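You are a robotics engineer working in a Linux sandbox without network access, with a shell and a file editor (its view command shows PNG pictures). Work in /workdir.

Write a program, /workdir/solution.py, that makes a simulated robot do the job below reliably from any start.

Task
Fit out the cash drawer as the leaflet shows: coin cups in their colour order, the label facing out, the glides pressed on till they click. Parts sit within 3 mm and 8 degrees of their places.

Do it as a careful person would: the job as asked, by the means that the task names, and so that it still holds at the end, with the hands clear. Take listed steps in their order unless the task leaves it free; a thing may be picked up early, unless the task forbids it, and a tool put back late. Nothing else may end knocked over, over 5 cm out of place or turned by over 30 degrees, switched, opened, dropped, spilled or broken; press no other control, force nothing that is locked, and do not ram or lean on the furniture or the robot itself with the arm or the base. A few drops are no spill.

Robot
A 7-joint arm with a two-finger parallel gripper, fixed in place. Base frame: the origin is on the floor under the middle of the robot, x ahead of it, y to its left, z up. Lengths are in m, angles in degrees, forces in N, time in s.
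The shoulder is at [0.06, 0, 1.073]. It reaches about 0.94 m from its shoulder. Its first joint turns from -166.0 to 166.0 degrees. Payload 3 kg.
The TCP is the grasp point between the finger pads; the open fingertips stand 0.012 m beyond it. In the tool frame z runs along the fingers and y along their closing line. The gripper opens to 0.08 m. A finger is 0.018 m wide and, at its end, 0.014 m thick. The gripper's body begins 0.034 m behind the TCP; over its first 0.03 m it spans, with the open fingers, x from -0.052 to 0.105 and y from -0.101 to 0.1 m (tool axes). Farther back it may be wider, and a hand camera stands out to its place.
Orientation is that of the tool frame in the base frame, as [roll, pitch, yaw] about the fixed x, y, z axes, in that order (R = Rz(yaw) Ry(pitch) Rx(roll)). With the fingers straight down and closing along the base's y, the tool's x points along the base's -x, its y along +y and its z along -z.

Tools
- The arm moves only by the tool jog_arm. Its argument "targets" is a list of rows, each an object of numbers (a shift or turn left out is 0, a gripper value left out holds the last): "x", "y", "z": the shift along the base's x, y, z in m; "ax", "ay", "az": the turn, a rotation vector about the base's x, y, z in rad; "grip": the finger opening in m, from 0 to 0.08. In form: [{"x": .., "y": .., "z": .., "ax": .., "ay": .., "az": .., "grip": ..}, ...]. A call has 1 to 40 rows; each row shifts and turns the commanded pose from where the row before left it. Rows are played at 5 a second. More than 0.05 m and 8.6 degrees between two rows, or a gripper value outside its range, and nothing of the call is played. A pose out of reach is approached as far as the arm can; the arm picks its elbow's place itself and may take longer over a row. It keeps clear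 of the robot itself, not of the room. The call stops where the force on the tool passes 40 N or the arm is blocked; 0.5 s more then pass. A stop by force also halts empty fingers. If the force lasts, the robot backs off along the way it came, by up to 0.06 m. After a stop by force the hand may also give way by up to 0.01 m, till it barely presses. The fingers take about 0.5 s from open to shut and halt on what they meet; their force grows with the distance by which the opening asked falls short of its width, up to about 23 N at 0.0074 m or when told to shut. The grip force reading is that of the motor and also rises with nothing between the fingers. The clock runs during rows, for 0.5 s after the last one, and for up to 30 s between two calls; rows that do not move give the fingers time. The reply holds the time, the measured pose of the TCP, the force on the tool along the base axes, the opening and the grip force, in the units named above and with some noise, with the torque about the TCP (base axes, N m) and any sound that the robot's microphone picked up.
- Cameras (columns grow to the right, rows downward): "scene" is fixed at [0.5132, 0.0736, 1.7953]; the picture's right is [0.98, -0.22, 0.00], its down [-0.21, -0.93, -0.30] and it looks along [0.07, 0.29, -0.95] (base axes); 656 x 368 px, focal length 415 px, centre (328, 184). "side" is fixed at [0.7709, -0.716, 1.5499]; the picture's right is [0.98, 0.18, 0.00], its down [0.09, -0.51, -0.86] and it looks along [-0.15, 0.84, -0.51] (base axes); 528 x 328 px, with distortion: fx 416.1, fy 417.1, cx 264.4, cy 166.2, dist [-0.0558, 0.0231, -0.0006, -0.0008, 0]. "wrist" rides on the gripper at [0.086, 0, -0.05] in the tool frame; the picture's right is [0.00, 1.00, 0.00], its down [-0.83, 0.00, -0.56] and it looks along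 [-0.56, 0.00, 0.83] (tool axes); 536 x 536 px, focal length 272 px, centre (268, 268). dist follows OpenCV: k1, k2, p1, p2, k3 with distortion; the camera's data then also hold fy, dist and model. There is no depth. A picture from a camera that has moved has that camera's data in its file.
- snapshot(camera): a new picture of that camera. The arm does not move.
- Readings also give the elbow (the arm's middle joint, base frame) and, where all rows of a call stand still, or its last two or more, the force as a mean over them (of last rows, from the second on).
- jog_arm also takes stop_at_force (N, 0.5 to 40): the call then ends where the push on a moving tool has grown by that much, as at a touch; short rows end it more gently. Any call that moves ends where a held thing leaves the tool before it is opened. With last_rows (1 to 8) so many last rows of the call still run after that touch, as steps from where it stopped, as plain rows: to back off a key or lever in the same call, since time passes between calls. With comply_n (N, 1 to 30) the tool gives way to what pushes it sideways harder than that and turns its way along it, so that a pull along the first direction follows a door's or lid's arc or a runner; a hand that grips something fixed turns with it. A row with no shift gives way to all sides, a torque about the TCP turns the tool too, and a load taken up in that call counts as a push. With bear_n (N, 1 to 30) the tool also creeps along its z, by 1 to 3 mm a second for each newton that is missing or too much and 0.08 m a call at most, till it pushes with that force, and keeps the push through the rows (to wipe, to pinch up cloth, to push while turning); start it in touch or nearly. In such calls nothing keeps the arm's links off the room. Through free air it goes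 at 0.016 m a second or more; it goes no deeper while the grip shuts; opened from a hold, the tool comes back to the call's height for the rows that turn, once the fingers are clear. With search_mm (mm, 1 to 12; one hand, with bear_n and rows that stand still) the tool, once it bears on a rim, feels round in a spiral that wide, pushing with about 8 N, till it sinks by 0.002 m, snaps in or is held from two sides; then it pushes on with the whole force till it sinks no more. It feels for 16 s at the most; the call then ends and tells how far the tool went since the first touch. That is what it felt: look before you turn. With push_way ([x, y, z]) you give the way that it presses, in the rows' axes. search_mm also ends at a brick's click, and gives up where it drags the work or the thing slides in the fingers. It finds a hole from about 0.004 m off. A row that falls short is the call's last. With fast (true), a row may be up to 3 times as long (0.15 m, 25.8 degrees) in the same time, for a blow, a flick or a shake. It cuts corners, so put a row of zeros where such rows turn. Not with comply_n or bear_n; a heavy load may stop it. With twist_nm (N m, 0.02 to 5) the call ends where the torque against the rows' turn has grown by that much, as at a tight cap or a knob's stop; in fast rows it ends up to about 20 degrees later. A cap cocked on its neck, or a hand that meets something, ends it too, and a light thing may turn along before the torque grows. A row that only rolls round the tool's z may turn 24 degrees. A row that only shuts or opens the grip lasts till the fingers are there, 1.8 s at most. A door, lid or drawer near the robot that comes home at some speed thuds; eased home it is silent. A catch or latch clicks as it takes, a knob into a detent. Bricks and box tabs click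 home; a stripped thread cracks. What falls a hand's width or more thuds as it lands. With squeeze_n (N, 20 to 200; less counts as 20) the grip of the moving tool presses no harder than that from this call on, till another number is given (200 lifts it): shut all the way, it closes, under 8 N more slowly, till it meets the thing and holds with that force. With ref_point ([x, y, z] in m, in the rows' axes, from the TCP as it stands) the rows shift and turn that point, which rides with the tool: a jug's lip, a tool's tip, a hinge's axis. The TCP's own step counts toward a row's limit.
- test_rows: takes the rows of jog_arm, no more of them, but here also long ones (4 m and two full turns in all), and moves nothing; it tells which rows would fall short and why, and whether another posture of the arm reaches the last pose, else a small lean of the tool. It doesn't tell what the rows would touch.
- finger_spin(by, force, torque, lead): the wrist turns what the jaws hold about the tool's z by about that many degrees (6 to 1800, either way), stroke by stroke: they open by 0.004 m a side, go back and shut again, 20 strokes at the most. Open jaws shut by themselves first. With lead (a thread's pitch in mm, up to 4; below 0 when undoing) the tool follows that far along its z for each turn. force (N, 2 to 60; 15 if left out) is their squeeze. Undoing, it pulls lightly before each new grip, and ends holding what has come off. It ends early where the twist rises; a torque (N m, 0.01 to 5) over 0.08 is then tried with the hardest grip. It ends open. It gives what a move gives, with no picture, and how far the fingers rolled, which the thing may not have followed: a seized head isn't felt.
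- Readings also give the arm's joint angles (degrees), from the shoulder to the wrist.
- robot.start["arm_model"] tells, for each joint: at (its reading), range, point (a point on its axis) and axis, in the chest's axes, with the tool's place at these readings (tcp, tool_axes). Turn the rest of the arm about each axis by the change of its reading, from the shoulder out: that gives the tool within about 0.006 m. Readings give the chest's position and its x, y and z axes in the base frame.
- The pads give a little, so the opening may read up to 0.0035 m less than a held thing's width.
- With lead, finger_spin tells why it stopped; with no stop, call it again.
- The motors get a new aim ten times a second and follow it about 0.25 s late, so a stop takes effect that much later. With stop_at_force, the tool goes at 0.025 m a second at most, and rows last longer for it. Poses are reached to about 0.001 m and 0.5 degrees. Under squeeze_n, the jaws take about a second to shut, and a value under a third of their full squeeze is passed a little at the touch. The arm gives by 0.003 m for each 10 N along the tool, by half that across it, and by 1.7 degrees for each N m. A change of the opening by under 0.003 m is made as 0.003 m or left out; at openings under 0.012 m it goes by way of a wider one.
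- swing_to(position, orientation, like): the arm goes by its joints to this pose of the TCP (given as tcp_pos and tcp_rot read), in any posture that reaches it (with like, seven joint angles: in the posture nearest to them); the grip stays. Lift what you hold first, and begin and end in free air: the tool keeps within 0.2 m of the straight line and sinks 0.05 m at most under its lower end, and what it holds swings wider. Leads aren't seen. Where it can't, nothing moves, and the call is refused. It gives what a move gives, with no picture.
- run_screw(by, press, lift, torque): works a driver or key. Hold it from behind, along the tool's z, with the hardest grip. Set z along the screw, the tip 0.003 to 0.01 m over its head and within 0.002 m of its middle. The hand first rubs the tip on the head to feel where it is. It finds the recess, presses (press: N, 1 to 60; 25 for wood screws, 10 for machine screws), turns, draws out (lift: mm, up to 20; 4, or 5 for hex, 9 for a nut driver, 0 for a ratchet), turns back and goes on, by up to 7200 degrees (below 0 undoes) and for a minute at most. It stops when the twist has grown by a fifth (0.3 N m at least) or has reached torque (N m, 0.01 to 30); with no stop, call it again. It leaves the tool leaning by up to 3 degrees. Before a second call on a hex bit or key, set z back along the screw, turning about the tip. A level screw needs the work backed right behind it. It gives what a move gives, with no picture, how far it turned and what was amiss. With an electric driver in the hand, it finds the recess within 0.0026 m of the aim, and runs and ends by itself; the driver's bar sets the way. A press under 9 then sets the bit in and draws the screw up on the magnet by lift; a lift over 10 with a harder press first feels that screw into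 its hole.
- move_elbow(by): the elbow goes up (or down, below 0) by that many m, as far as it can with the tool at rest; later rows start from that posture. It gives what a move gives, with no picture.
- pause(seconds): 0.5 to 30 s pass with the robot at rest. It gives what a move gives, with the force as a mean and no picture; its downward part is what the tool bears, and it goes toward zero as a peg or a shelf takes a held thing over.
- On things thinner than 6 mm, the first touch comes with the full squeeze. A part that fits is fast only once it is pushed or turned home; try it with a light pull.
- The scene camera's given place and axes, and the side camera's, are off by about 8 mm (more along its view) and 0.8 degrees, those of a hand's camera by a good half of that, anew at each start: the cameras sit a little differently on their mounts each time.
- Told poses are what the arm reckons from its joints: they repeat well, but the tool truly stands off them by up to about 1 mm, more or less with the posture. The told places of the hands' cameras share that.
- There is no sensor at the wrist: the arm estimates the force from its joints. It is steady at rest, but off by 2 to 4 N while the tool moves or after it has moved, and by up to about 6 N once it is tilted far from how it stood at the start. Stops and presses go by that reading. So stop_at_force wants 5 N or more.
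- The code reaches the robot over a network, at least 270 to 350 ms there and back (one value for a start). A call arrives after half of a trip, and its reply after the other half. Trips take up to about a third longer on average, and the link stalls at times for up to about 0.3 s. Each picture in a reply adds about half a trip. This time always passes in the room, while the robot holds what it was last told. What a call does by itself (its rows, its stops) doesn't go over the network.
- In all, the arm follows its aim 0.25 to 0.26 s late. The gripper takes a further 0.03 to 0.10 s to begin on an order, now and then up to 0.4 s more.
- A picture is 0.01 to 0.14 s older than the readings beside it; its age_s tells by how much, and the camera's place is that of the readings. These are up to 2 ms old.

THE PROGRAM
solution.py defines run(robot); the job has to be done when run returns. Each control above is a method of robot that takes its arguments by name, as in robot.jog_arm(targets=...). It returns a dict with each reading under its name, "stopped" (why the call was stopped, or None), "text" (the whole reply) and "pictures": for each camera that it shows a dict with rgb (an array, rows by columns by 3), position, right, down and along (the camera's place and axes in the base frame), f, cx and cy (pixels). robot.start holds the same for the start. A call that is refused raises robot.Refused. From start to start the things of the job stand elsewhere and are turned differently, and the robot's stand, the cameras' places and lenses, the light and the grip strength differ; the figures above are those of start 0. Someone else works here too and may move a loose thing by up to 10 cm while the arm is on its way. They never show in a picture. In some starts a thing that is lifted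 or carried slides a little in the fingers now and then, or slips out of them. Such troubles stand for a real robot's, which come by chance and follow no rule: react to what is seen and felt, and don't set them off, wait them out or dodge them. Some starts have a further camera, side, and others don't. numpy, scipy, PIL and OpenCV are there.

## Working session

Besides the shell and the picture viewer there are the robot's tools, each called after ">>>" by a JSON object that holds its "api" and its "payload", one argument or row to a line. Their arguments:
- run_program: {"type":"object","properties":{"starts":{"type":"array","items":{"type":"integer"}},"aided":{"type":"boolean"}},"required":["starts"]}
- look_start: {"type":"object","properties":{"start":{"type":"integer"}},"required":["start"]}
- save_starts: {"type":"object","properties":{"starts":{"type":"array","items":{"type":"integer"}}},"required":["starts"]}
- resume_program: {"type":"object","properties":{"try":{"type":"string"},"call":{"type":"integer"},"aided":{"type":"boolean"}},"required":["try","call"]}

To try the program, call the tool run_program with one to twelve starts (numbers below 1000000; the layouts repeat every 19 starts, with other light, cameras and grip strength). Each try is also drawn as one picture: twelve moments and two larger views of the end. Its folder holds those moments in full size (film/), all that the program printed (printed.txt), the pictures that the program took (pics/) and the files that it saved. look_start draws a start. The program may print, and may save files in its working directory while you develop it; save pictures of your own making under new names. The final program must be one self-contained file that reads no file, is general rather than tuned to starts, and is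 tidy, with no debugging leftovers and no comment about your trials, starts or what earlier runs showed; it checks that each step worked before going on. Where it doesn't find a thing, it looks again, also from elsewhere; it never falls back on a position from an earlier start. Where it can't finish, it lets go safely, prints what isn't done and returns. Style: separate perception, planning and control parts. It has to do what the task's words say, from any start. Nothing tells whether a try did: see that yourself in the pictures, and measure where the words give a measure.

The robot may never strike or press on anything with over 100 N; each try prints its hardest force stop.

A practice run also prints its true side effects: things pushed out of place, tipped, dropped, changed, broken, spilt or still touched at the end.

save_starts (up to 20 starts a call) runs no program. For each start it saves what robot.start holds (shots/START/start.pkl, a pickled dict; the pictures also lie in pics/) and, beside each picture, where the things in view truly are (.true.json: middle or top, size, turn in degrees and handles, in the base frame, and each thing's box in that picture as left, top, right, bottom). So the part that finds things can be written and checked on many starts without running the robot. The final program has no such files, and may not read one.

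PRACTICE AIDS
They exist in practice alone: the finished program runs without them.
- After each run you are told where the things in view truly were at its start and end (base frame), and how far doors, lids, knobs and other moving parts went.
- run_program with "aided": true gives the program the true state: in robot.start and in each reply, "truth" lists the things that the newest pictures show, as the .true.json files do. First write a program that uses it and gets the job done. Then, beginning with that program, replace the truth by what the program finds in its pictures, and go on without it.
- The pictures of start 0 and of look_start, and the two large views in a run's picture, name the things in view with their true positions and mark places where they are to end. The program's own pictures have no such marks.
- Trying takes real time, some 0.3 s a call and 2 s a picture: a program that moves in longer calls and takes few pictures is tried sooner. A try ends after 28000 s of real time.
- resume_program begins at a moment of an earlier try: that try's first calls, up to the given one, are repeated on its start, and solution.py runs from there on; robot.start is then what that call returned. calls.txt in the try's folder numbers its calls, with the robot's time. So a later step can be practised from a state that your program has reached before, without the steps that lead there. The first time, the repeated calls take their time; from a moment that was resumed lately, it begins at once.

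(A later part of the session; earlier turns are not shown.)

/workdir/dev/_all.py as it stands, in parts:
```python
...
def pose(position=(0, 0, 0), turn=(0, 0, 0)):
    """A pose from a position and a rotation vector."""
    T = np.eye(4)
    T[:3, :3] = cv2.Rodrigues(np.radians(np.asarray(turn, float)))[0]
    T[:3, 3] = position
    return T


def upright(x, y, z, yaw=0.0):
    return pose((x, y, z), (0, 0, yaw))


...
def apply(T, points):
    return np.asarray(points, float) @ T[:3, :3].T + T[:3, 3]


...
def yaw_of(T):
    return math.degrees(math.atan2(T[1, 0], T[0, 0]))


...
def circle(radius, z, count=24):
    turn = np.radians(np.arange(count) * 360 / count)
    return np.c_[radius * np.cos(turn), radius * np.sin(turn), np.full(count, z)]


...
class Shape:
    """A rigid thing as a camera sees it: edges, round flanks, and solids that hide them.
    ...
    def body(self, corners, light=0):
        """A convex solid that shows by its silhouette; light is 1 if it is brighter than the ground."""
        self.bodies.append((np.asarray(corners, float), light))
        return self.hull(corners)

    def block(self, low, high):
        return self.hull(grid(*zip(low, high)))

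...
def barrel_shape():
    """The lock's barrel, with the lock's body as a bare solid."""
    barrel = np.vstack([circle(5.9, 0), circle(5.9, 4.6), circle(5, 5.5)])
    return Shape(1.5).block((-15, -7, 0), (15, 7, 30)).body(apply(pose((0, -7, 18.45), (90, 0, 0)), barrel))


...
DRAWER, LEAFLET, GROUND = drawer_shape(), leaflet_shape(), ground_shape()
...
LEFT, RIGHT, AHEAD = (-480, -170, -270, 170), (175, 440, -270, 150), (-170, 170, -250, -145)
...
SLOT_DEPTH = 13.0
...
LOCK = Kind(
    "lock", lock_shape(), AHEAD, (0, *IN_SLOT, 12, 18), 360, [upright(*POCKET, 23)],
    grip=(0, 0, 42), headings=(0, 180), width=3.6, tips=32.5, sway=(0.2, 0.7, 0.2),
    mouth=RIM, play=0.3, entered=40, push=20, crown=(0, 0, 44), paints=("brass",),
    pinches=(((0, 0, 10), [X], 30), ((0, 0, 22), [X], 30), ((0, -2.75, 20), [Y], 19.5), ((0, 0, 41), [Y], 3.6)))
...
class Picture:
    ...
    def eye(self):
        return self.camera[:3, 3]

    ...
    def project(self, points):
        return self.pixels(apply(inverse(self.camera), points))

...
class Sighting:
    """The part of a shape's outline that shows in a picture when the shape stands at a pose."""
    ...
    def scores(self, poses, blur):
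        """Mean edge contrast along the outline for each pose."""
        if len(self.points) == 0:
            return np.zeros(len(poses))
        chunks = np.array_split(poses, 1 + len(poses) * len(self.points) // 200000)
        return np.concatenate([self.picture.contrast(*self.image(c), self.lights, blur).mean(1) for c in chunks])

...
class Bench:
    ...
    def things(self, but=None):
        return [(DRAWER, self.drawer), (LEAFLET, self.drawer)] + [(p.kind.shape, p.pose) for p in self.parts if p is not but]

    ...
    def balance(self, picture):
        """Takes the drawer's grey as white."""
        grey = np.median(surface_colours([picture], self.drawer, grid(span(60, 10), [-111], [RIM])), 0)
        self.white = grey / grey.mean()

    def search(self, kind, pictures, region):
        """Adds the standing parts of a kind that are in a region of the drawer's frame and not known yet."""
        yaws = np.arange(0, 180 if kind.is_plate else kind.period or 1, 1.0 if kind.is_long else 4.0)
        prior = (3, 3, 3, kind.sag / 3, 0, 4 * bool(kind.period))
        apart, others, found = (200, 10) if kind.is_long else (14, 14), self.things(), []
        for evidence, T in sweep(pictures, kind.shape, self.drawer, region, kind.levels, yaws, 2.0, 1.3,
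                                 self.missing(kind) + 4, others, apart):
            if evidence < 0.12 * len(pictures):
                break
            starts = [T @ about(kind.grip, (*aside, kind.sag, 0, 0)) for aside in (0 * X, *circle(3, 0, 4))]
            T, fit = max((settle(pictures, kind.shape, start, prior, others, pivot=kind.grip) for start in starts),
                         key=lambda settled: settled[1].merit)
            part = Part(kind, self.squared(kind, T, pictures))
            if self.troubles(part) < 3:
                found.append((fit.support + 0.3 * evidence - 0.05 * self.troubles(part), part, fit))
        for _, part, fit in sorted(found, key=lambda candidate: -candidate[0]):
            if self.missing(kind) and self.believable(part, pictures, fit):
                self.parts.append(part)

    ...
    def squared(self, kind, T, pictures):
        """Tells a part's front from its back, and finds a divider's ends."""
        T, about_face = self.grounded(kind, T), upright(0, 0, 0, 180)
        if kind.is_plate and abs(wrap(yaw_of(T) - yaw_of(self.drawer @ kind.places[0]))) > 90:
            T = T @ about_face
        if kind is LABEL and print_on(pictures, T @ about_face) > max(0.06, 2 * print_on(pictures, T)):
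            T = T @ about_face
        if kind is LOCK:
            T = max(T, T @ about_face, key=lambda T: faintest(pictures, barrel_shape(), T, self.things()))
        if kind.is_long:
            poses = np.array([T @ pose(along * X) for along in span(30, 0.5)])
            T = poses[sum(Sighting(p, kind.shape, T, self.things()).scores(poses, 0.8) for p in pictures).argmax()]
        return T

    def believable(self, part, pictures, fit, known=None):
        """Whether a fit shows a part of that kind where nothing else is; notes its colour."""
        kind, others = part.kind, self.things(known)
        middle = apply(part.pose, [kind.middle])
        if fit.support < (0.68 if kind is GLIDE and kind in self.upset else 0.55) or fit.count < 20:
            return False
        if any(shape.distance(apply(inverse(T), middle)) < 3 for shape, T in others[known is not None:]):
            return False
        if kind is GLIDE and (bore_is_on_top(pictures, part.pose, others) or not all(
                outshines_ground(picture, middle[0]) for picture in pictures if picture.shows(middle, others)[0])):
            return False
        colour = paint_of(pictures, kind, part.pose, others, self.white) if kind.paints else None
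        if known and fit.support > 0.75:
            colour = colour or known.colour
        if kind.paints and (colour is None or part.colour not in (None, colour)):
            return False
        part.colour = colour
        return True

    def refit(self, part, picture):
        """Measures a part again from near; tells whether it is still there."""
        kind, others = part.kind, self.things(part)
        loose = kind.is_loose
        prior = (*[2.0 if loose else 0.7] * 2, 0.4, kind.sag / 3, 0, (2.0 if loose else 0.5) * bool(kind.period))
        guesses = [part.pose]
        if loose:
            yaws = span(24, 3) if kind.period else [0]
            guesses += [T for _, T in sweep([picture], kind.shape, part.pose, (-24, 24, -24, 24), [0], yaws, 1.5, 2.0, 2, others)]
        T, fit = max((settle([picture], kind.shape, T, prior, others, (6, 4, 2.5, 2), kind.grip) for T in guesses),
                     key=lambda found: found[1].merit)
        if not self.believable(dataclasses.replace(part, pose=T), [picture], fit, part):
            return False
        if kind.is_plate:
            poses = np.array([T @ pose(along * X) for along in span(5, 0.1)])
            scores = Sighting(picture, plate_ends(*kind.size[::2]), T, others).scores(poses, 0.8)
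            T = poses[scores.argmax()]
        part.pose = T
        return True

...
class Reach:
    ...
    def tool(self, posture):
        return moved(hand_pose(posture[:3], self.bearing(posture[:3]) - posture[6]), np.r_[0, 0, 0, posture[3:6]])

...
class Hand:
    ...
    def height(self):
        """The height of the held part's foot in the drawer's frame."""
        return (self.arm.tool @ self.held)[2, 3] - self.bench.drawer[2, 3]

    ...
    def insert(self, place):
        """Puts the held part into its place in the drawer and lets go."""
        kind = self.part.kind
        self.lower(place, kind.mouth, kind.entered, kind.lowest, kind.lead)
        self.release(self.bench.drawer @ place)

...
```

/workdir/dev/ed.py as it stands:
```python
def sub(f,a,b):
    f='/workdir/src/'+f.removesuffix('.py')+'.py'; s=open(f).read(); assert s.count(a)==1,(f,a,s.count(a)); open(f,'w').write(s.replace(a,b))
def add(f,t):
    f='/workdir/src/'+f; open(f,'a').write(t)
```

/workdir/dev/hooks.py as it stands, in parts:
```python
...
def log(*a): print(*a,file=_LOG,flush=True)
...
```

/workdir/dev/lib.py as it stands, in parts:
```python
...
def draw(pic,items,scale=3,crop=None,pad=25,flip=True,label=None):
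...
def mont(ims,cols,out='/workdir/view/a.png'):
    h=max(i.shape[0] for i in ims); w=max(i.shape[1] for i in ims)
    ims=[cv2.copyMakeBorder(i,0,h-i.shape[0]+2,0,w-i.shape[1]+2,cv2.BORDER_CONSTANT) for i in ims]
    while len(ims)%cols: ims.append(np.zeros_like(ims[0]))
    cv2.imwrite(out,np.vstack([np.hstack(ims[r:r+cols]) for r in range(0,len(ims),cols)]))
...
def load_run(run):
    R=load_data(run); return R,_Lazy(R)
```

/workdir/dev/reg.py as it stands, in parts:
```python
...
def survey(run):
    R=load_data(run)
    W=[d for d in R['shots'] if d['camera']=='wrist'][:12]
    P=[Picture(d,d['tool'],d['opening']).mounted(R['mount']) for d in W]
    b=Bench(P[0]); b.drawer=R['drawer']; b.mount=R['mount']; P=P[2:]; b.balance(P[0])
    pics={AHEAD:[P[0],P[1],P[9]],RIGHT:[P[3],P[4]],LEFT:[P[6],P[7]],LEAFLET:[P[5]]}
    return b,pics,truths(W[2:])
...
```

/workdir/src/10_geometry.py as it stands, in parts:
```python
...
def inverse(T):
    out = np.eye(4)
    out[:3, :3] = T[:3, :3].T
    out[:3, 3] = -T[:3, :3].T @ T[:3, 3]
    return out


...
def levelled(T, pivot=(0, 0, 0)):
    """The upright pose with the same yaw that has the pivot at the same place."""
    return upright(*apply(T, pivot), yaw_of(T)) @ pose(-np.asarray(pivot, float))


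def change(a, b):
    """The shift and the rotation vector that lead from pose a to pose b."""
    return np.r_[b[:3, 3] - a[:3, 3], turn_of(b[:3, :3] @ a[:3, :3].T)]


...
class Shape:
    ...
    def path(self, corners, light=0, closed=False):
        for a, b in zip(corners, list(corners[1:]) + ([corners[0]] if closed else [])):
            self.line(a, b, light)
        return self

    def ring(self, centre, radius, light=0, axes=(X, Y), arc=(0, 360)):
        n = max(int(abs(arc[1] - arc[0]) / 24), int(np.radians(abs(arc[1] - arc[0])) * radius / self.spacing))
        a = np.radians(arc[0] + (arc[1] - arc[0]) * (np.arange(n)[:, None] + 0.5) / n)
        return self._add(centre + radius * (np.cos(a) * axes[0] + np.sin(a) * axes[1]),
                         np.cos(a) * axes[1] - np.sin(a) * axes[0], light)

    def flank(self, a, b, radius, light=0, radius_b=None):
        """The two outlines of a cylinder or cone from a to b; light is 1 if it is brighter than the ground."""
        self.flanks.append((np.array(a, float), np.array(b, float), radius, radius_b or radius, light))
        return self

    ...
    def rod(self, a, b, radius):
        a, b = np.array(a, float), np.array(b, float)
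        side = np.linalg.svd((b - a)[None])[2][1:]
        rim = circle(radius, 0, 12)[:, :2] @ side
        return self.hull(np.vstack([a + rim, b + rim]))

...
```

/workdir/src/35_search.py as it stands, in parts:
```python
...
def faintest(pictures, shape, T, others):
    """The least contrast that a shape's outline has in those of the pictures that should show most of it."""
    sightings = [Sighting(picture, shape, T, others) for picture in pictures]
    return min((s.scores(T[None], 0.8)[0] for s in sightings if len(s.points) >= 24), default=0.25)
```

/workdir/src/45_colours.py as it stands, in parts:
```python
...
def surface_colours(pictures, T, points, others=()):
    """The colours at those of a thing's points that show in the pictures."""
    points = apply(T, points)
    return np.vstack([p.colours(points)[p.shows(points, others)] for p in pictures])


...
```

View /workdir/view/a.png

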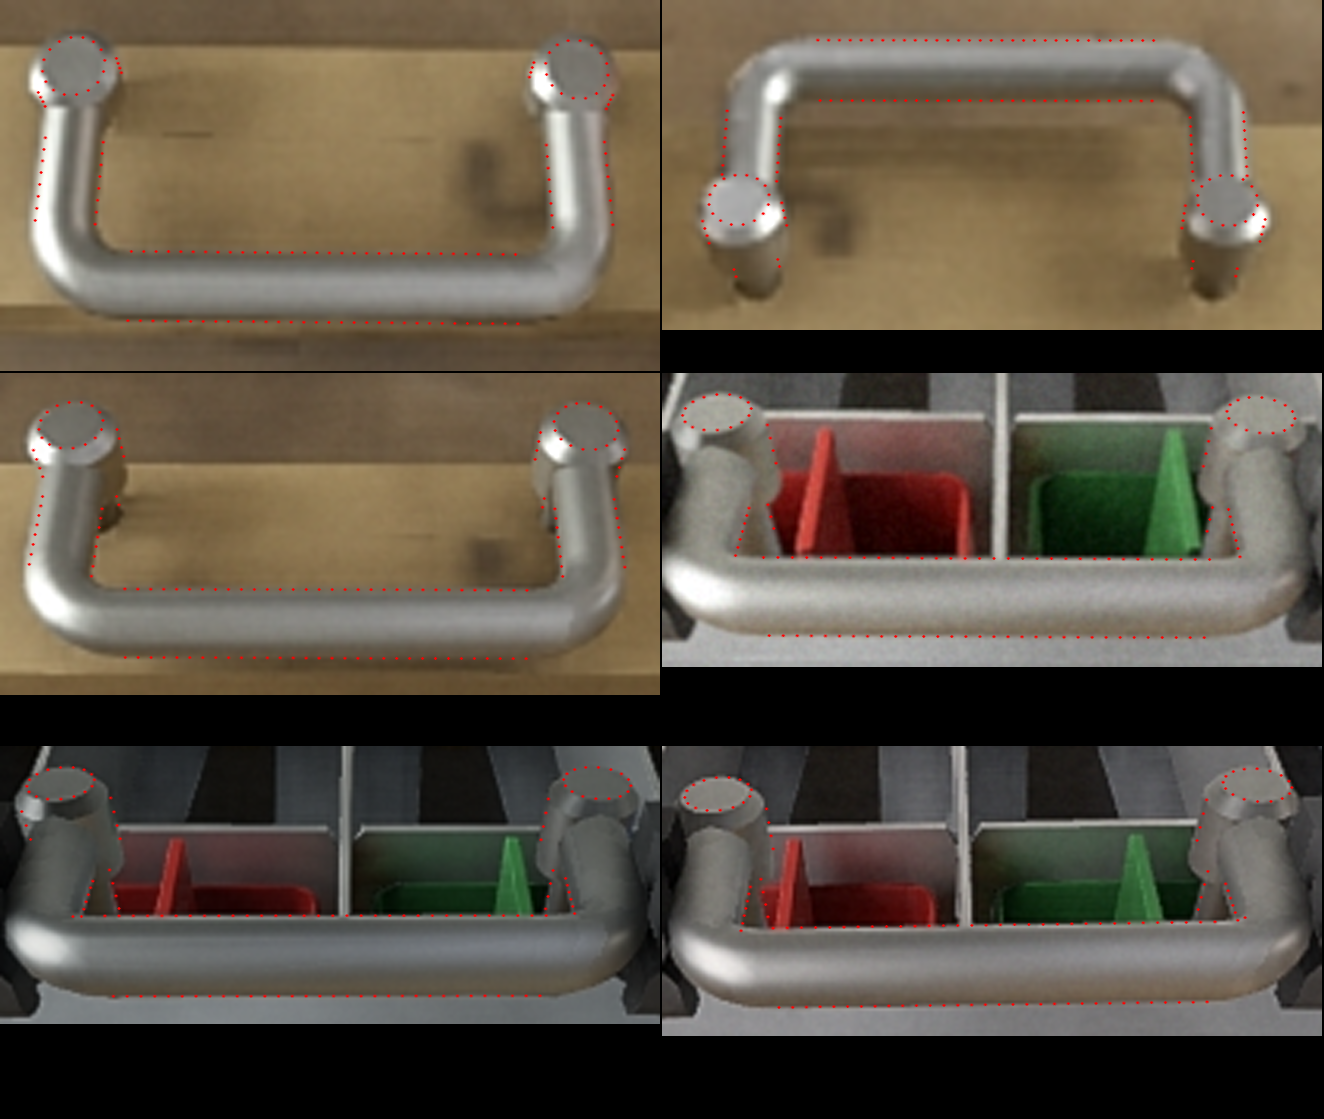

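```bash
cd /workdir; python - <<'E'
import sys; sys.path.insert(0,'dev')
from ed import sub
sub('20_shapes','''        shape.ring((x, 0, 29.25), 3.95).flank((x, 0, 21), (x, 0, 27.5), 5.4).rod((x, 0, 20), (x, 0, 28.5), 5.3)
        shape.flank((x, 0, 12), (x, 0, 19), 2.95).rod((x, 0, 0), (x, 0, 20), 2.9)
        shape.flank((x, -7, 24.25), (x, -19, 24.25), 3.9).rod((x, 0, 24.25), (x, -24, 24.25), 3.8)
    return shape.flank((-24, -26.1, 24.25), (24, -26.1, 24.25), 3.9).rod((-30, -26.1, 24.25), (30, -26.1, 24.25), 3.8)''',
'''        shape.ring((x, 0, 29.05), 3.95).flank((x, 0, 21), (x, 0, 27.5), 5.35).rod((x, 0, 20), (x, 0, 28.3), 5.25)
        shape.flank((x, 0, 12), (x, 0, 19), 3.0).rod((x, 0, 0), (x, 0, 20), 2.9)
        shape.flank((x, -7, 23.5), (x, -19, 23.5), 3.75).rod((x, 0, 23.5), (x, -24, 23.5), 3.7)
    return shape.flank((-24, -25.85, 23.5), (24, -25.85, 23.5), 3.95).rod((-30, -25.85, 23.5), (30, -25.85, 23.5), 3.8)''')
sub('20_shapes','''    for x in (-32, 32):
        shape.ring((x, 0, 29.05)''','''    for x in (-31.9, 31.9):
        shape.ring((x, 0, 29.05)''')
sub('25_kinds','tips=14.5, sway=(1, 2, 0.5)','tips=14.3, sway=(0.5, 0.8, 0.15)')
sub('25_kinds','sag=3)','sag=2.5)')
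sub('75_hand','''        miss = change(np.eye(4), inverse(arm.tool) @ part.pose @ grip)
''','''        gripped = levelled(part.pose, SLOT_DEPTH / 2 * Z) if kind.sag and not part.fallen else part.pose
        miss = change(np.eye(4), inverse(arm.tool) @ gripped @ grip)
''')
sub('75_hand','''                end = self.height()
                if end < entered or kind.is_long and end < mouth - 26 and any(abs(end - other) < 0.8 for other in ends):
                    return
''','''                end, aside = self.height(), np.linalg.norm((self.arm.tool @ self.held - drawer @ place)[:2, 3])
                again = kind.is_long and end < mouth - 26 and any(abs(end - other) < 0.8 for other in ends)
                if aside < 4.5 and (end < entered or again):
                    return
''')
E
sed -n '/^def levelled/,/^def change/p' src/10_geometry.py; cat > dev/show.sh <<'E'
show(){ awk -v a=$2 -v b=$3 '/^\[/{n=substr($1,2)+0} n>=a&&n<=b' runs/$1/log.txt | sed "s/np.float64//g; s/  */ /g; s/{'stop_at_force': \([0-9.]*\)}/s\1/; s/jog_arm/j/; s/stopped in row/STOP/; s/the force on the tool.*//; s/ q=.*//" | cut -c1-${W:-125}; }
E
source dev/show.sh; W=170 show 030_start61 340 470 | grep -v "^\[.*op 0.0[0-9]* $" | head -60
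```

```text
def levelled(T, pivot=(0, 0, 0)):
    """The upright pose with the same yaw that has the pivot at the same place."""
    return upright(*apply(T, pivot), yaw_of(T)) @ pose(-np.asarray(pivot, float))


def change(a, b):
[341] j 25 s8.0 [ 90.67 -110.55 85.16] F [0.7, -1.2, 0.9] op 0.0036 STOP 16: 
[348] j 25 s8.0 [ 89.18 -110.62 97.26] F [0.4, -1.0, 1.0] op 0.0036 STOP 8: 
[353] j 25 s8.0 [ 90.31 -110.48 84.86] F [1.2, -2.2, 1.6] op 0.0036 STOP 14: 
[357] j 25 s8.0 [ 90.24 -110.83 84.76] F [1.8, -0.8, 1.8] op 0.0036 STOP 15: 
[361] pic 52 t=756.2
 in_hand [-0.07 0.2 0.35 -0.02 -0.29 0.04] [((0.92), 74)] est-true [-0.17 -4.8 0.65] tilt 0
 drawer_in [-0.39 0.4 -0.33] [-0.04 -0.03 -0.01] 0.96 374
[364] j 28 s8.0 [ 90.31 -110.48 84.86] F [1.4, -1.1, 0.7] op 0.0036 STOP 17: 
[365] j 5 {'bear_n': 10, 'search_mm': 3.0, 'push_way': [0, 0, -1]} [ 93. -110.62 84.66] F [2.6, -3.3, -0.8] op 0.0036 the tool went since the first touch: [0.0018, -0.002
[366] j 13 s8.0 [ 93. -110.76 84.66] F [1.4, -2.3, 0.4] op 0.0036 STOP 4: 
[371] j 28 s8.0 [ 91.8 -110.55 84.66] F [1.6, -1.7, 0.9] op 0.0036 STOP 18: 
[376] j 28 s8.0 [ 90.67 -110.26 84.66] F [-0.2, -1.1, 1.4] op 0.0036 STOP 18: 
[385] j 28 s8.0 [ 90.95 -111.11 84.76] F [-0.2, -1.5, 1.7] op 0.0036 STOP 17: 
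[389] j 28 s8.0 [ 90.31 -111.33 84.66] F [0.3, -2.3, 2.4] op 0.0036 STOP 18: 
[393] j 28 s8.0 [ 90.81 -110.83 84.96] F [0.2, -1.3, 1.5] op 0.0036 STOP 18: 
[401] j 28 s8.0 [ 88.26 -110.83 97.06] F [-0.1, -1.9, 1.6] op 0.0036 STOP 9: 
[405] j 28 s8.0 [ 90.1 -109.98 85.06] F [0.1, -3.2, 0.8] op 0.0036 STOP 18: 
[410] j 27 s8.0 [ 90.24 -112.81 97.26] F [1.0, -0.4, 1.7] op 0.0036 STOP 8: 
 SETBACK in lower the lock does not go in
[414] pic 53 t=877.6
 in_hand [ 0.36 -0.79 -0.2 -0.33 0.08 -0.2 ] [((0.89), 51)] est-true [-0.23 5.63 0.56] tilt 0
 drawer_in [0.27 0.42 0.06] [ 0.05 -0.04 0.07] 0.95 252
[418] j 11 s8.0 [ 110.39 -194.2 49.16] F [0.0, -0.9, 1.7] op 0.0036 STOP 11: 
 INSERTED lock [ 0.12 -0.34 -0.2 -0.16 -0.06 0.02]
 SET DOWN [ 110.66 -194.46 5.01 -0. -0. 179.46]
[425] pic 54 t=898.1
[428] pic 55 t=903.2
[431] pic 56 t=911.4
 TRACES [('brass', [113, -195, 21])]
[434] pic 57 t=917.7
[437] pic 58 t=922.7
[440] pic 59 t=930.9
 LYING lock pics 57 [ 111. -194. 21.] tilt 0 0.9 490 est-true [-0.37 0.46 0.83] tilt 0
 REVIEW lock [ 111. -195.] [('', [111, -194, 5])] missing []
[444] pic 60 t=954.9
 refit lock True [-0.01 0.06 -0.04 0. 0. -0.9 ] [((0.88), 154), ((0.88), 154), ((0.57), 105)] est-true [-0.42 0.53 0.11] tilt 0
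 TAKEN lock brass [ 110.65 -194.1 4.96 0. 0. -1.02] heading -1 lean 0 [ 0.23 0. 0.29 0. -0.1 0. ]
[453] pic 61 t=970.2
 in_hand [-0.43 0.16 -0.15 0.06 0.23 -0.06] [((0.83), 55)] est-true [-0.68 0.64 -0.25] tilt 0
 drawer_in [0.21 0.22 0.01] [ 0.06 -0.05 0.02] 0.77 179
 INSERTED lock [ 0.49 0.42 -0.19 0.06 0.03 -0.16]
[462] j 24 s20 [ 90.45 -116.42 79.16] F [0.1, -1.6, 1.3] op 0.0 STOP 19: 
 PRESSED lock 20 [-0.64 0.6 ]
 SECURE lock True [0. 0. 0. 0. 0. 0.]
[467] pic 62 t=1002.0
 refit label True [-0.1 0.07 0.05 0. -0. 0.35] [((0.98), 126)] est-true [-1.16 0.41 0.19] tilt 0
```

```bash
cd /workdir; grep -h -m1 "TAKEN lock" runs/0[12]*/log.txt runs/030*/log.txt | sed 's/  */ /g' | cut -c1-80 | awk '{print $(4),$5,$6,$7,$8,$9,$10,$11,$12,$13}' | sed 's/\[//' | head -50 | paste - - | cut -c1-170; cat > dev/q27.py <<'E'
from reg import *
for run in sorted(os.listdir('/workdir/runs')):
    if not os.path.exists(f'/workdir/runs/{run}/data.pkl'): continue
    b,pics,L=survey(run); b.search(LOCK,pics[AHEAD],AHEAD)
    if not b.parts: print(run,'none'); continue
    T=b.parts[0].pose; D=inverse(b.drawer)
    if abs(yaw_of(D@T))>90: T=T@upright(0,0,0,180); f='FLIPPED'
    else: f=''
    o=[]
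    for U in (T,T@upright(0,0,0,180)):
        S=[Sighting(p,barrel_shape(),U,b.things()[:2]) for p in pics[AHEAD]]
        o.append([(len(s.points),round(float(s.scores(U[None],.8)[0]),2)) for s in S])
    print(run,f,o)
E
python dev/q27.py
```

```text
 110.15 -195.13 5.05 -0. -0. -0.16] heading 0 lean	 109.92 -194.5 5.12 0. 0. -179.9 ] heading 0
 110.67 -194.81 4.93 0. 0. -0.06] heading 0 lean	 110.06 -194.72 4.95 0. -0. 0.27] heading 0 lean
 110.38 -194.77 5.05 0. 0. -0.35] heading 0 lean	 110.52 -194.91 5.02 0. 0. 0.28] heading 0 lean
 110.24 -194.93 5.09 0. 0. 0.34] heading 0 lean	 110.53 -194.78 5. 0. 0. -0.01] heading 0 lean
 110.36 -194.73 4.87 0. 0. -0.66] heading -1 lean	 111.22 -194.54 4.97 0. 0. -0.77] heading -1 lean
 110.04 -195.19 4.9 0. 0. 0.36] heading 0 lean	 110.27 -195.02 5.17 -0. 0. -0.14] heading 0 lean
 110.17 -194.64 4.95 0. 0. 0.59] heading 1 lean	 110.5 -195.17 5.09 0. 0. -0.09] heading 0 lean
 109.89 -194.8 5.14 -0. -0. 0.12] heading 0 lean	 110.51 -195.19 5.1 0. -0. -0.23] heading 0 lean
 110.13 -194.67 4.99 0. 0. -0.23] heading 0 lean	 109.44 -194.25 5.11 0. -0. -0.3 ] heading 0
 110.67 -194.65 5.04 0. -0. 0. ] heading 0	 110.52 -194.79 5.08 0. 0. 0.08] heading 0 lean
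 110.66 -194.46 5.01 -0. -0. 179.46] heading 0 lean	 110.39 -194.92 5.11 -0. 0. -0.24] heading 0 lean
 110.33 -194.64 5.23 0. 0. 0.79] heading 1 lean	 110.2 -194.58 5.1 0. 0. -0.14] heading 0 lean
019_start7  [[(18, 0.5), (30, 0.5), (7, 0.23)], [(26, 0.34), (11, 0.48), (31, 0.08)]]
028_start38  [[(22, 0.41), (30, 0.45), (0, 0.0)], [(18, 0.15), (12, 0.14), (31, 0.05)]]
028_start48  [[(18, 0.5), (30, 0.42), (0, 0.0)], [(30, 0.36), (12, 0.36), (31, 0.08)]]
029_start50  [[(18, 0.57), (30, 0.54), (0, 0.0)], [(30, 0.35), (11, 0.49), (31, 0.1)]]
029_start51  [[(30, 0.48), (30, 0.41), (5, 0.09)], [(18, 0.26), (12, 0.41), (31, 0.05)]]
029_start52  [[(17, 0.65), (30, 0.5), (5, 0.0)], [(30, 0.39), (12, 0.26), (31, 0.06)]]
029_start53  [[(17, 0.6), (30, 0.47), (5, 0.22)], [(30, 0.4), (12, 0.35), (31, 0.13)]]
029_start54  [[(18, 0.62), (30, 0.5), (5, 0.0)], [(30, 0.42), (11, 0.52), (31, 0.05)]]
029_start55  [[(20, 0.58), (30, 0.46), (0, 0.0)], [(18, 0.25), (12, 0.48), (31, 0.17)]]
030_start60  [[(17, 0.57), (30, 0.57), (5, 0.0)], [(30, 0.44), (12, 0.51), (31, 0.07)]]
030_start61 none
030_start62  [[(17, 0.62), (30, 0.51), (5, 0.0)], [(30, 0.42), (12, 0.41), (31, 0.09)]]
030_start63  [[(17, 0.54), (30, 0.44), (0, 0.0)], [(28, 0.48), (12, 0.39), (31, 0.12)]]
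030_start64  [[(28, 0.39), (30, 0.4), (5, 0.0)], [(17, 0.26), (12, 0.44), (31, 0.07)]]
030_start65  [[(17, 0.6), (30, 0.52), (0, 0.0)], [(30, 0.48), (12, 0.49), (31, 0.1)]]
```

```bash
cd /workdir; source dev/show.sh; W=170 show 030_start61 300 338 | grep -v "^\[.*op 0.0[0-9]* $" | head -30; python - <<'E'
import sys; sys.path.insert(0,'dev')
from lib import *
R,P=load_run('030_start61'); T=R['drawer']@upright(110.4,-194.8,5)
W=[i for i,d in enumerate(R['shots']) if d['camera']=='wrist']
ims=[]
for i in [W[2],W[3],W[11],46,47,48,49,50]:
    p=P[i]; 
    if i==50: T=p.d['overlay'][0][1]
    c=p.project(apply(T,[(0,0,22)]))[0]; r=272*36/np.linalg.norm(p.eye-T[:3,3])+6
    crop=(*np.clip(c-r,0,535).astype(int),*np.clip(c+r,1,536).astype(int))
    if min(crop[2]-crop[0],crop[3]-crop[1])>10: ims.append(draw(p,[],scale=300,crop=crop,label=i))
mont(ims,4)
E
```

```text
 TAKEN coin cup blue [217.91 -93.09 11.84 -0. -0. 174.7 ] heading 85 lean 0 [-0.27 0. 0.61 -0. 0.1 0. ]
[305] pic 47 t=642.5
 in_hand [ 0.2 0.89 0.76 0.11 0.09 -0.27] [((0.78), 119)] est-true [-0.42 0.13 0.7 ] tilt 0
 drawer_in [-0.02 0.3 0.27] [ 0.02 -0.01 0.03] 0.98 405
[308] j 35 s8.0 [107.92 -72.51 40.66] F [1.2, -1.3, 1.1] op 0.0029 STOP 35: 
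 INSERTED coin cup [ 0.34 -0.68 0.8 0.01 -0.01 -0.37]
[313] pic 48 t=660.2
 refit coin cup True [ 0.66 -1.67 -0.42 -0. 0. -0.13] [((0.96), 132), ((0.96), 132), ((0.59), 79)] est-true [-0.87 0.85 -0.32] tilt 0
 drawer_in [ 0.04 0.35 -0.08] [ 0.02 -0.01 0. ] 0.95 422
 SECURE coin cup True [ 0.66 -1.67 -0.42 -0. 0. -0.13]
[316] pic 49 t=665.9
 refit lock True [ 0.28 0.05 0.01 -0. -0. -0.59] [((0.85), 149), ((0.84), 147), ((0.5), 84)] est-true [0.36 6.37 0.15] tilt 0
 TAKEN lock brass [ 110.66 -194.46 5.01 -0. -0. 179.46] heading 0 lean 0 [-0.41 0. 0.15 0. -0.1 0. ]
[325] pic 50 t=685.1
 in_hand [ 0.21 0.58 0.15 0.15 -0.24 0.13] [((0.93), 78)] est-true [-0.37 -5.19 0.59] tilt 0
 drawer_in [-0.19 0.37 -0.43] [-0.05 -0.06 0.03] 0.94 371
[328] j 23 s8.0 [ 90.38 -110.69 85.26] F [0.3, -0.3, 1.3] op 0.0036 STOP 13: 
[332] pic 51 t=698.1
 in_hand [ 0.14 -0.23 -0. -0.17 -0.11 -0.07] [((0.92), 78)] est-true [-0.42 -4.8 0.79] tilt 0
 drawer_in [-0.37 0.06 -0.5 ] [-0.06 -0.03 0.05] 0.91 356
[337] j 25 s8.0 [ 90.38 -111.25 85.06] F [1.2, -0.7, 1.4] op 0.0036 STOP 15: 
```

View /workdir/view/a.png

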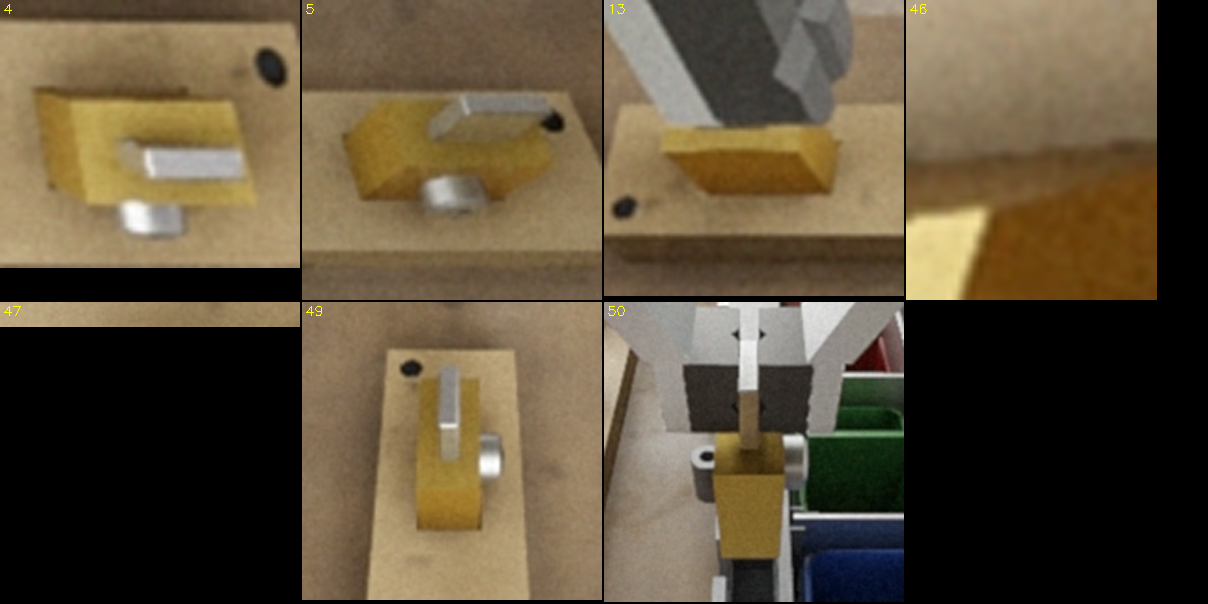

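```bash
cd /workdir; cat dev/q18.py; python dev/q18.py 030_start61 lock; cat src/45_colours.py | sed -n 1,60p; cat > dev/q27.py <<'E'
from reg import *
for run in sorted(os.listdir('/workdir/runs')):
    if not os.path.exists(f'/workdir/runs/{run}/data.pkl'): continue
    R,P=load_run(run)
    for i,d in enumerate(R['shots']):
        o=d.get('overlay') or []
        if o and o[0][0]=='lock':
            T=o[0][1]; p=P[i]; out=[]
            for U in (T,T@upright(0,0,0,180)):
                s=Sighting(p,barrel_shape(),U,[(DRAWER,R['drawer'])]); out.append((len(s.points),round(float(s.scores(U[None],.8)[0]),2)))
            print(run,i,round(d['opening']),out)
E
python dev/q27.py
```

```text
from reg import *
b,pics,L=survey(sys.argv[1]); k=KIND[sys.argv[2]]; P=pics[k.store]
for o in KINDS[:KINDS.index(k)]: b.search(o,pics[o.store],o.store)
yaws = np.arange(0, 180 if k.is_plate else k.period or 1, 1.0 if k.is_long else 4.0); ims=[]
for ev,T in sweep(P,k.shape,b.drawer,k.store,k.levels,yaws,2.0,1.3,5,b.things(),(14,14)):
    T,fit=settle(P,k.shape,T@about(k.grip,(0,0,0,k.sag,0,0)),(3,3,3,k.sag/3,0,4),b.things(),pivot=k.grip); E=inverse(b.drawer)@T
    print(round(ev/len(P),3),E[:3,3].round(),round(yaw_of(E)),round(fit.support,2),fit.count)
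    if len(ims)<3: ims+=[draw(p,[(k.shape,T,b.things())],330) for p in P]
mont(ims,3)
0.115 [ 110. -195.    6.] 0 0.87 324
0.097 [  26. -200.   -0.] 74 0.42 202
0.065 [ 105. -178.   -1.] 0 0.43 213
0.061 [-110. -178.   -0.] -1 0.45 225
0.06 [ -97. -184.   15.] 1 0.42 167
# ----------------------------------------------------------------------------
# Perception: colours, and the leaflet
# ----------------------------------------------------------------------------

# For each colour: its ranges of hue, saturation and brightness.
PAINTS = {"red": (335, 378, 0.35, 1, 0.03, 2), "yellow": (38, 70, 0.38, 1, 0.03, 2), "green": (80, 170, 0.22, 1, 0.03, 2),
          "blue": (195, 255, 0.28, 1, 0.03, 2), "brass": (33, 52, 0.48, 1, 0.1, 2), "white": (0, 361, 0, 0.22, 0.35, 2),
          "black": (0, 361, 0, 0.3, 0, 0.25)}


def painted(rgb, name, strictness=1.0):
    """Which of the white-balanced pixels have a colour."""
    hsv = cv2.cvtColor((rgb / 255).astype(np.float32).reshape(-1, 1, 3), cv2.COLOR_RGB2HSV).reshape(rgb.shape)
    low, high = np.reshape(PAINTS[name], (3, 2)).T
    if name == "brass":    # where it mirrors the wood it is deeper and redder
        hsv[..., 0] += 6 * ((hsv[..., 1] > 0.75) & (hsv[..., 0] < low[0]))
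    hsv[..., 0] = low[0] + (hsv[..., 0] - low[0]) % 360
    return ((hsv >= low * (1, strictness, 1)) & (hsv <= high)).all(-1)


def surface_colours(pictures, T, points, others=()):
    """The colours at those of a thing's points that show in the pictures."""
    points = apply(T, points)
    return np.vstack([p.colours(points)[p.shows(points, others)] for p in pictures])


def paint_of(pictures, kind, T, others, white):
    """Which of its kind's colours a part's main body shows at this pose, or None."""
    core = kind.middle + grid(*[span(0.3, 0.15)] * 3) * np.ptp(kind.shape.corners[0], axis=0)
    colours = surface_colours(pictures, T, core, others) / white
    share, name = max((painted(colours, name).mean(), name) for name in kind.paints) if len(colours) else (0, None)
    return name if share > 0.3 else None


def outshines_ground(picture, middle):
    """Whether what the picture shows at a glide's middle is whiter than all round it."""
    across = np.linalg.svd((middle - picture.eye)[None])[2][1:]
    inner, outer = (picture.colours(middle + circle(radius, 0)[:, :2] @ across).min(1) for radius in (4.5, 13))
    return np.percentile(inner, 75) > 1.12 * np.percentile(outer, 65)


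def bore_is_on_top(pictures, T, others):
    """Whether the pictures show a glide's dark bore at the end that this pose takes for its top."""
    votes = 0.0
    for picture in pictures:
        facing = unit(apply(inverse(T), picture.eye))[2]
        middle, rim = (surface_colours([picture], T, circle(radius, 12 * (facing > 0), 8), others) for radius in (1, 5))
        if abs(facing) > 0.25 and len(middle) and len(rim):
            votes += facing * (0.75 - np.median(middle) / max(np.median(rim), 1))
    return votes > 0


def leaflet_patches(picture, drawer, mask):
    """The largest patches of a mask that lie on the leaflet, as (how far right, centre, area)."""
    mask = cv2.morphologyEx(mask.astype(np.uint8), cv2.MORPH_CLOSE, np.ones((3, 3)))
    _, _, stats, centres = cv2.connectedComponentsWithStats(mask)
    eye, rays, areas = apply(inverse(drawer), picture.eye), picture.rays(centres) @ drawer[:3, :3], stats[:, 4]
    keep = np.flatnonzero(LEAFLET.hides(eye + 1000 * rays, eye) & (areas > 20) & (areas < 3000))
    return [(rays[i, 0] / rays[i, 1], centres[i], areas[i]) for i in keep[np.argsort(-areas[keep])][:7]]

028_start48 22 15 [(26, 0.48), (17, 0.15)]
030_start60 60 15 [(18, 0.37), (17, 0.13)]
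030_start60 64 80 [(30, 0.53), (13, 0.38)]
030_start60 65 80 [(30, 0.51), (15, 0.11)]
030_start60 66 80 [(16, 0.3), (30, 0.34)]
030_start60 67 15 [(18, 0.36), (17, 0.1)]
030_start60 68 3 [(13, 0.41), (12, 0.0)]
030_start61 49 15 [(17, 0.14), (19, 0.44)]
030_start61 50 4 [(10, 0.28), (11, 0.67)]
030_start61 51 4 [(10, 0.29), (11, 0.63)]
030_start61 52 4 [(10, 0.23), (11, 0.69)]
030_start61 53 4 [(10, 0.0), (11, 0.4)]
030_start61 57 80 [(30, 0.47), (13, 0.43)]
030_start61 58 80 [(30, 0.48), (16, 0.21)]
030_start61 59 80 [(16, 0.55), (30, 0.36)]
030_start61 60 16 [(19, 0.34), (17, 0.1)]
030_start61 61 4 [(12, 0.39), (11, 0.0)]
030_start62 59 15 [(26, 0.42), (17, 0.16)]
030_start62 60 3 [(14, 0.44), (13, 0.0)]
030_start64 46 15 [(17, 0.23), (30, 0.37)]
030_start64 47 3 [(11, 0.35), (14, 0.14)]
030_start65 48 15 [(18, 0.41), (18, 0.14)]
030_start65 49 4 [(12, 0.29), (10, 0.0)]
```

```bash
cd /workdir; sed -n 60,88p src/45_colours.py; grep -n "faintest\|barrel_shape" src/*.py; cat > dev/q27.py <<'E'
from reg import *
def tint(pictures,T,others,white):
    pts=np.vstack([apply(pose((0,y,18.45),(90,0,0)),circle(3.5,0,8)) for y in (-9,-11)])
    c=surface_colours(pictures,T,pts,others+[(Shape().block((-15,-7,0),(15,7,30)),T)])/white
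    return (len(c),round(float(np.median(1-c.min(1)/np.maximum(c.max(1),1))),2) if len(c) else None)
for run in sorted(os.listdir('/workdir/runs')):
    if not os.path.exists(f'/workdir/runs/{run}/data.pkl'): continue
    R,P=load_run(run); b,pics,L=survey(run); b.balance(pics[AHEAD][0]); T=b.drawer@upright(110.4,-194.8,5); F=upright(0,0,0,180)
    print(run,'survey',[[tint([p],U,b.things(),b.white) for p in pics[AHEAD]] for U in (T,T@F)])
    for i,d in enumerate(R['shots']):
        o=d.get('overlay') or []
        if o and o[0][0]=='lock' and d['opening']>10:
            T=o[0][1]; print('    ',i,round(d['opening']),[tint([P[i]],U,b.things(),b.white) for U in (T,T@F)])
E
python dev/q27.py
```

```text
def read_cup_order(picture, drawer, white):
    """The cups' colours from left to right in the leaflet's drawings of the drawer, or None."""
    smooth = cv2.GaussianBlur(picture.rgb.astype(np.float32), (0, 0), 1.0) / white
    votes = collections.Counter()
    for strictness in (0.7, 1.0, 1.3):
        masks = {name: painted(smooth, name, strictness) & (smooth.max(2) > 20) for name in CUP.paints}
        patches = [[(*patch, name) for patch in leaflet_patches(picture, drawer, mask)] for name, mask in masks.items()]
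        for row in itertools.product(*patches):
            _, centres, areas, names = zip(*sorted(row, key=lambda patch: patch[0]))
            gaps = np.diff(centres, axis=0)
            pitch = np.linalg.norm(gaps.mean(0))
            even = np.linalg.norm(gaps - gaps.mean(0), axis=1).max() < 0.25 * pitch
            if even and max(areas) < 2.2 * min(areas) and pitch < 1.9 * math.sqrt(np.mean(areas)):
                votes[names] += sum(areas)
    order, weight = (votes.most_common(1) or [(None, 0)])[0]
    return order if weight > 0.75 * sum(votes.values()) else None


def print_on(pictures, T):
    """How strongly print shows on the front of a label at this pose."""
    points = apply(T, grid(span(17, 0.7), [-1], np.arange(17, 24)))
    marks = [0.0]
    for picture in pictures:
        if unit(apply(inverse(T), picture.eye))[1] < -0.2 and picture.shows(points).all():
            tone = np.log(picture.colours(points)[:, 1] + 8).reshape(-1, 7)
            marks.append(abs(tone[4:] - tone[:-4]).mean())
    return max(marks)
src/20_shapes.py:101:def barrel_shape():
src/20_shapes.py:108:    shape = barrel_shape().path([(-15, -7, 30), (15, -7, 30), (15, 7, 30), (-15, 7, 30)], closed=True)
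src/35_search.py:62:def faintest(pictures, shape, T, others):
src/50_bench.py:143:            T = max(T, T @ about_face, key=lambda T: faintest(pictures, barrel_shape(), T, self.things()))
019_start7 survey [[(16, 0.08), (16, 0.15), (0, None)], [(16, 0.42), (0, None), (16, 0.81)]]
028_start38 survey [[(16, 0.08), (16, 0.15), (0, None)], [(16, 0.44), (0, None), (16, 0.85)]]
028_start48 survey [[(16, 0.09), (16, 0.17), (0, None)], [(16, 0.44), (0, None), (16, 0.86)]]
     22 15 [(16, 0.08), (13, 0.44)]
029_start50 survey [[(16, 0.04), (16, 0.16), (0, None)], [(16, 0.47), (0, None), (16, 0.88)]]
029_start51 survey [[(16, 0.06), (16, 0.15), (0, None)], [(16, 0.45), (0, None), (16, 0.85)]]
029_start52 survey [[(13, 0.08), (16, 0.12), (0, None)], [(16, 0.45), (0, None), (16, 0.85)]]
029_start53 survey [[(16, 0.04), (16, 0.15), (0, None)], [(16, 0.48), (0, None), (16, 0.88)]]
029_start54 survey [[(16, 0.06), (16, 0.14), (0, None)], [(16, 0.47), (0, None), (16, 0.86)]]
029_start55 survey [[(16, 0.06), (16, 0.19), (0, None)], [(16, 0.46), (0, None), (16, 0.79)]]
030_start60 survey [[(16, 0.05), (16, 0.14), (0, None)], [(16, 0.48), (0, None), (16, 0.85)]]
     60 15 [(16, 0.05), (13, 0.47)]
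     64 80 [(16, 0.18), (0, None)]
     65 80 [(16, 0.07), (9, 0.46)]
     66 80 [(8, 0.09), (16, 0.42)]
     67 15 [(16, 0.05), (13, 0.47)]
030_start61 survey [[(9, 0.02), (16, 0.16), (0, None)], [(16, 0.46), (0, None), (16, 0.79)]]
     49 15 [(15, 0.44), (16, 0.05)]
     57 80 [(16, 0.1), (0, None)]
     58 80 [(16, 0.07), (11, 0.44)]
     59 80 [(8, 0.05), (16, 0.38)]
     60 16 [(16, 0.06), (15, 0.45)]
030_start62 survey [[(16, 0.07), (16, 0.13), (0, None)], [(16, 0.45), (0, None), (16, 0.86)]]
     59 15 [(16, 0.09), (13, 0.45)]
030_start63 survey [[(16, 0.06), (16, 0.19), (0, None)], [(16, 0.47), (0, None), (16, 0.86)]]
030_start64 survey [[(16, 0.09), (16, 0.15), (0, None)], [(16, 0.5), (0, None), (16, 0.86)]]
     46 15 [(11, 0.06), (16, 0.46)]
030_start65 survey [[(16, 0.07), (16, 0.13), (0, None)], [(16, 0.43), (0, None), (16, 0.85)]]
     48 15 [(16, 0.09), (16, 0.43)]
```

```bash
cd /workdir; python - <<'E'
import sys; sys.path.insert(0,'dev')
from ed import sub
sub('20_shapes','''def barrel_shape():
    """The lock's barrel, with the lock's body as a bare solid."""
    barrel = np.vstack([circle(5.9, 0), circle(5.9, 4.6), circle(5, 5.5)])
    return Shape(1.5).block((-15, -7, 0), (15, 7, 30)).body(apply(pose((0, -7, 18.45), (90, 0, 0)), barrel))


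def lock_shape():
    shape = barrel_shape().path([(-15, -7, 30), (15, -7, 30), (15, 7, 30), (-15, 7, 30)], closed=True)
''','''LOCK_BODY, BARREL = ((-15, -7, 0), (15, 7, 30)), pose((0, -7, 18.45), (90, 0, 0))


def lock_shape():
    shape = Shape(1.5).block(*LOCK_BODY).body(apply(BARREL, np.vstack([circle(5.9, 0), circle(5.9, 4.6), circle(5, 5.5)])))
    shape.path([(-15, -7, 30), (15, -7, 30), (15, 7, 30), (-15, 7, 30)], closed=True)
''')
s=open('src/35_search.py').read(); s=s[:s.index('\n\ndef faintest')]; open('src/35_search.py','w').write(s)
sub('45_colours','''def leaflet_patches(''','''def barrel_tint(pictures, T, others, white):
    """How colourful the pictures are where a lock at this pose would have its steel barrel."""
    points = apply(BARREL, np.vstack([circle(3.5, 2, 8), circle(3.5, 4, 8)]))
    colours = surface_colours(pictures, T, points, [*others, (Shape().block(*LOCK_BODY), T)]) / white
    return np.median(1 - colours.min(1) / np.maximum(colours.max(1), 1)) if len(colours) else 0.3


def leaflet_patches(''')
sub('50_bench','''        if kind is LOCK:
            T = max(T, T @ about_face, key=lambda T: faintest(pictures, barrel_shape(), T, self.things()))
''','''        if kind is LOCK:
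            T = self.barrel_first(pictures, T, self.things())
''')
sub('50_bench','''    def believable(self''','''    def barrel_first(self, pictures, T, others):
        """A lock's pose, turned about if its barrel shows on the other side."""
        turned = T @ upright(0, 0, 0, 180)
        as_thought, behind = (barrel_tint(pictures, way, others, self.white) for way in (T, turned))
        return turned if behind < as_thought - 0.08 else T

    def believable(self''')
sub('50_bench','''        part.pose = T
        return True''','''        part.pose = self.barrel_first([picture], T, others) if kind is LOCK else T
        return True''')
sub('50_bench','''            if evidence < 0.12 * len(pictures):''','''            if evidence < (0.09 if kind.paints else 0.11) * len(pictures):''')
E
python dev/reg.py $(ls runs | grep "^03\|^028\|^029\|019_start7"); source dev/show.sh; W=200 show 030_start61 615 700 | grep -v "^\[.*op 0.0[0-9]* $" | head -40
```

```text
019_start7 16 []
028_start38 16 []
028_start48 16 []
029_start50 17 []
029_start51 16 []
029_start52 16 []
029_start53 20 []
029_start54 16 []
029_start55 16 []
030_start60 16 []
030_start61 16 []
030_start62 16 []
030_start63 16 []
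030_start64 16 []
030_start65 16 []
[617] j 24 s20 [-154.56 -77.02 77.36] F [0.5, -2.6, 2.6] op 0.0 heard: snap | STOP 20: 
 PRESSED glide 20 [-0.45 0.77]
 SECURE glide True [0. 0. 0. 0. 0. 0.]
[622] pic 74 t=1291.2
 refit glide True [-0.06 0.61 0.03 -0. -0. 0. ] [((0.93), 70), ((0.93), 70), ((0.4), 30)] est-true [-533.58 -6.68 -34.83] tilt 0
 TAKEN glide white [-378. 73.83 18.03 -0. -0. 0. ] heading 120 lean 0 [-0.17 0. 0.63 0. 0.1 -0. ]
[629] j 32 [-295.12 49.98 104.96] F [0.0, -0.3, 1.0] op 0.0 STOP 8: the held thing left the tool; the commanded pose is now the measured one
 SETBACK in travel the arm was stopped on its way
 SETBACK in lower the arm was stopped on its way
[631] move_elbow 0 {'by': 0.15} [-294.84 50.12 110.36] F [0.9, -1.9, 0.1] op 0.0 out of reach, approached as far as the arm can: row 1
[635] pic 75 t=1311.3
[638] pic 76 t=1316.9
[639] move_elbow 0 {'by': 0.15} [-272.14 50.48 213.66] F [2.5, -2.0, -0.7] op 0.08 out of reach, approached as far as the arm can: row 1
[642] pic 77 t=1325.7
 TRACES [('white', [-246, 187, 16])]
[645] pic 78 t=1330.9
[648] pic 79 t=1334.8
[651] pic 80 t=1340.3
 LYING glide pics 78 [-244. 192. 8.] tilt 86 0.99 149 est-true [-399.99 111.15 -51.03] tilt 0
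 REVIEW glide [-295. 50.] [('*', [-245, 186, 7])] missing []
 SETBACK in righting the fallen glide can't be gripped where it lies
 SETBACK in tug the glide is hemmed in
[655] pic 81 t=1351.9
[658] pic 82 t=1362.3
[662] pic 83 t=1375.5
 TRACES [('white', [-246, 191, 15]), ('white', [-155, 98, 58])]
[665] pic 84 t=1380.8
[668] pic 85 t=1384.6
[671] pic 86 t=1390.1
 LYING glide pics 84 [-245. 191. 8.] tilt 87 1.0 144 est-true [-400.13 110.91 -50.89] tilt 0
 REVIEW glide [-291. 170.] [('*', [-245, 185, 8])] missing []
 SETBACK in righting the fallen glide can't be gripped where it lies
 SETBACK in tug the glide is hemmed in
[675] pic 87 t=1401.8
[678] pic 88 t=1405.7
[681] pic 89 t=1411.3
 TRACES [('white', [-246, 191, 13]), ('white', [-162, 97, 62])]
[684] pic 90 t=1416.3
[687] pic 91 t=1420.2
[690] pic 92 t=1425.7
```

```bash
cd /workdir; python - <<'E'
import sys; sys.path.insert(0,'dev')
from lib import *
R,P=load_run('030_start61'); D=R['drawer']
sh=Shape(6); 
for x in (-225,225): sh.path([(x,y,z) for y,z in ((128, 0), (132, 40), (277, 322), (330, 0))],closed=True)
mont([draw(P[i],[(sh,D)],scale=560,crop=(0,0,536,536),label=i) for i in (78,79,80,9)],2)
E
```

```text
(no output)
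```

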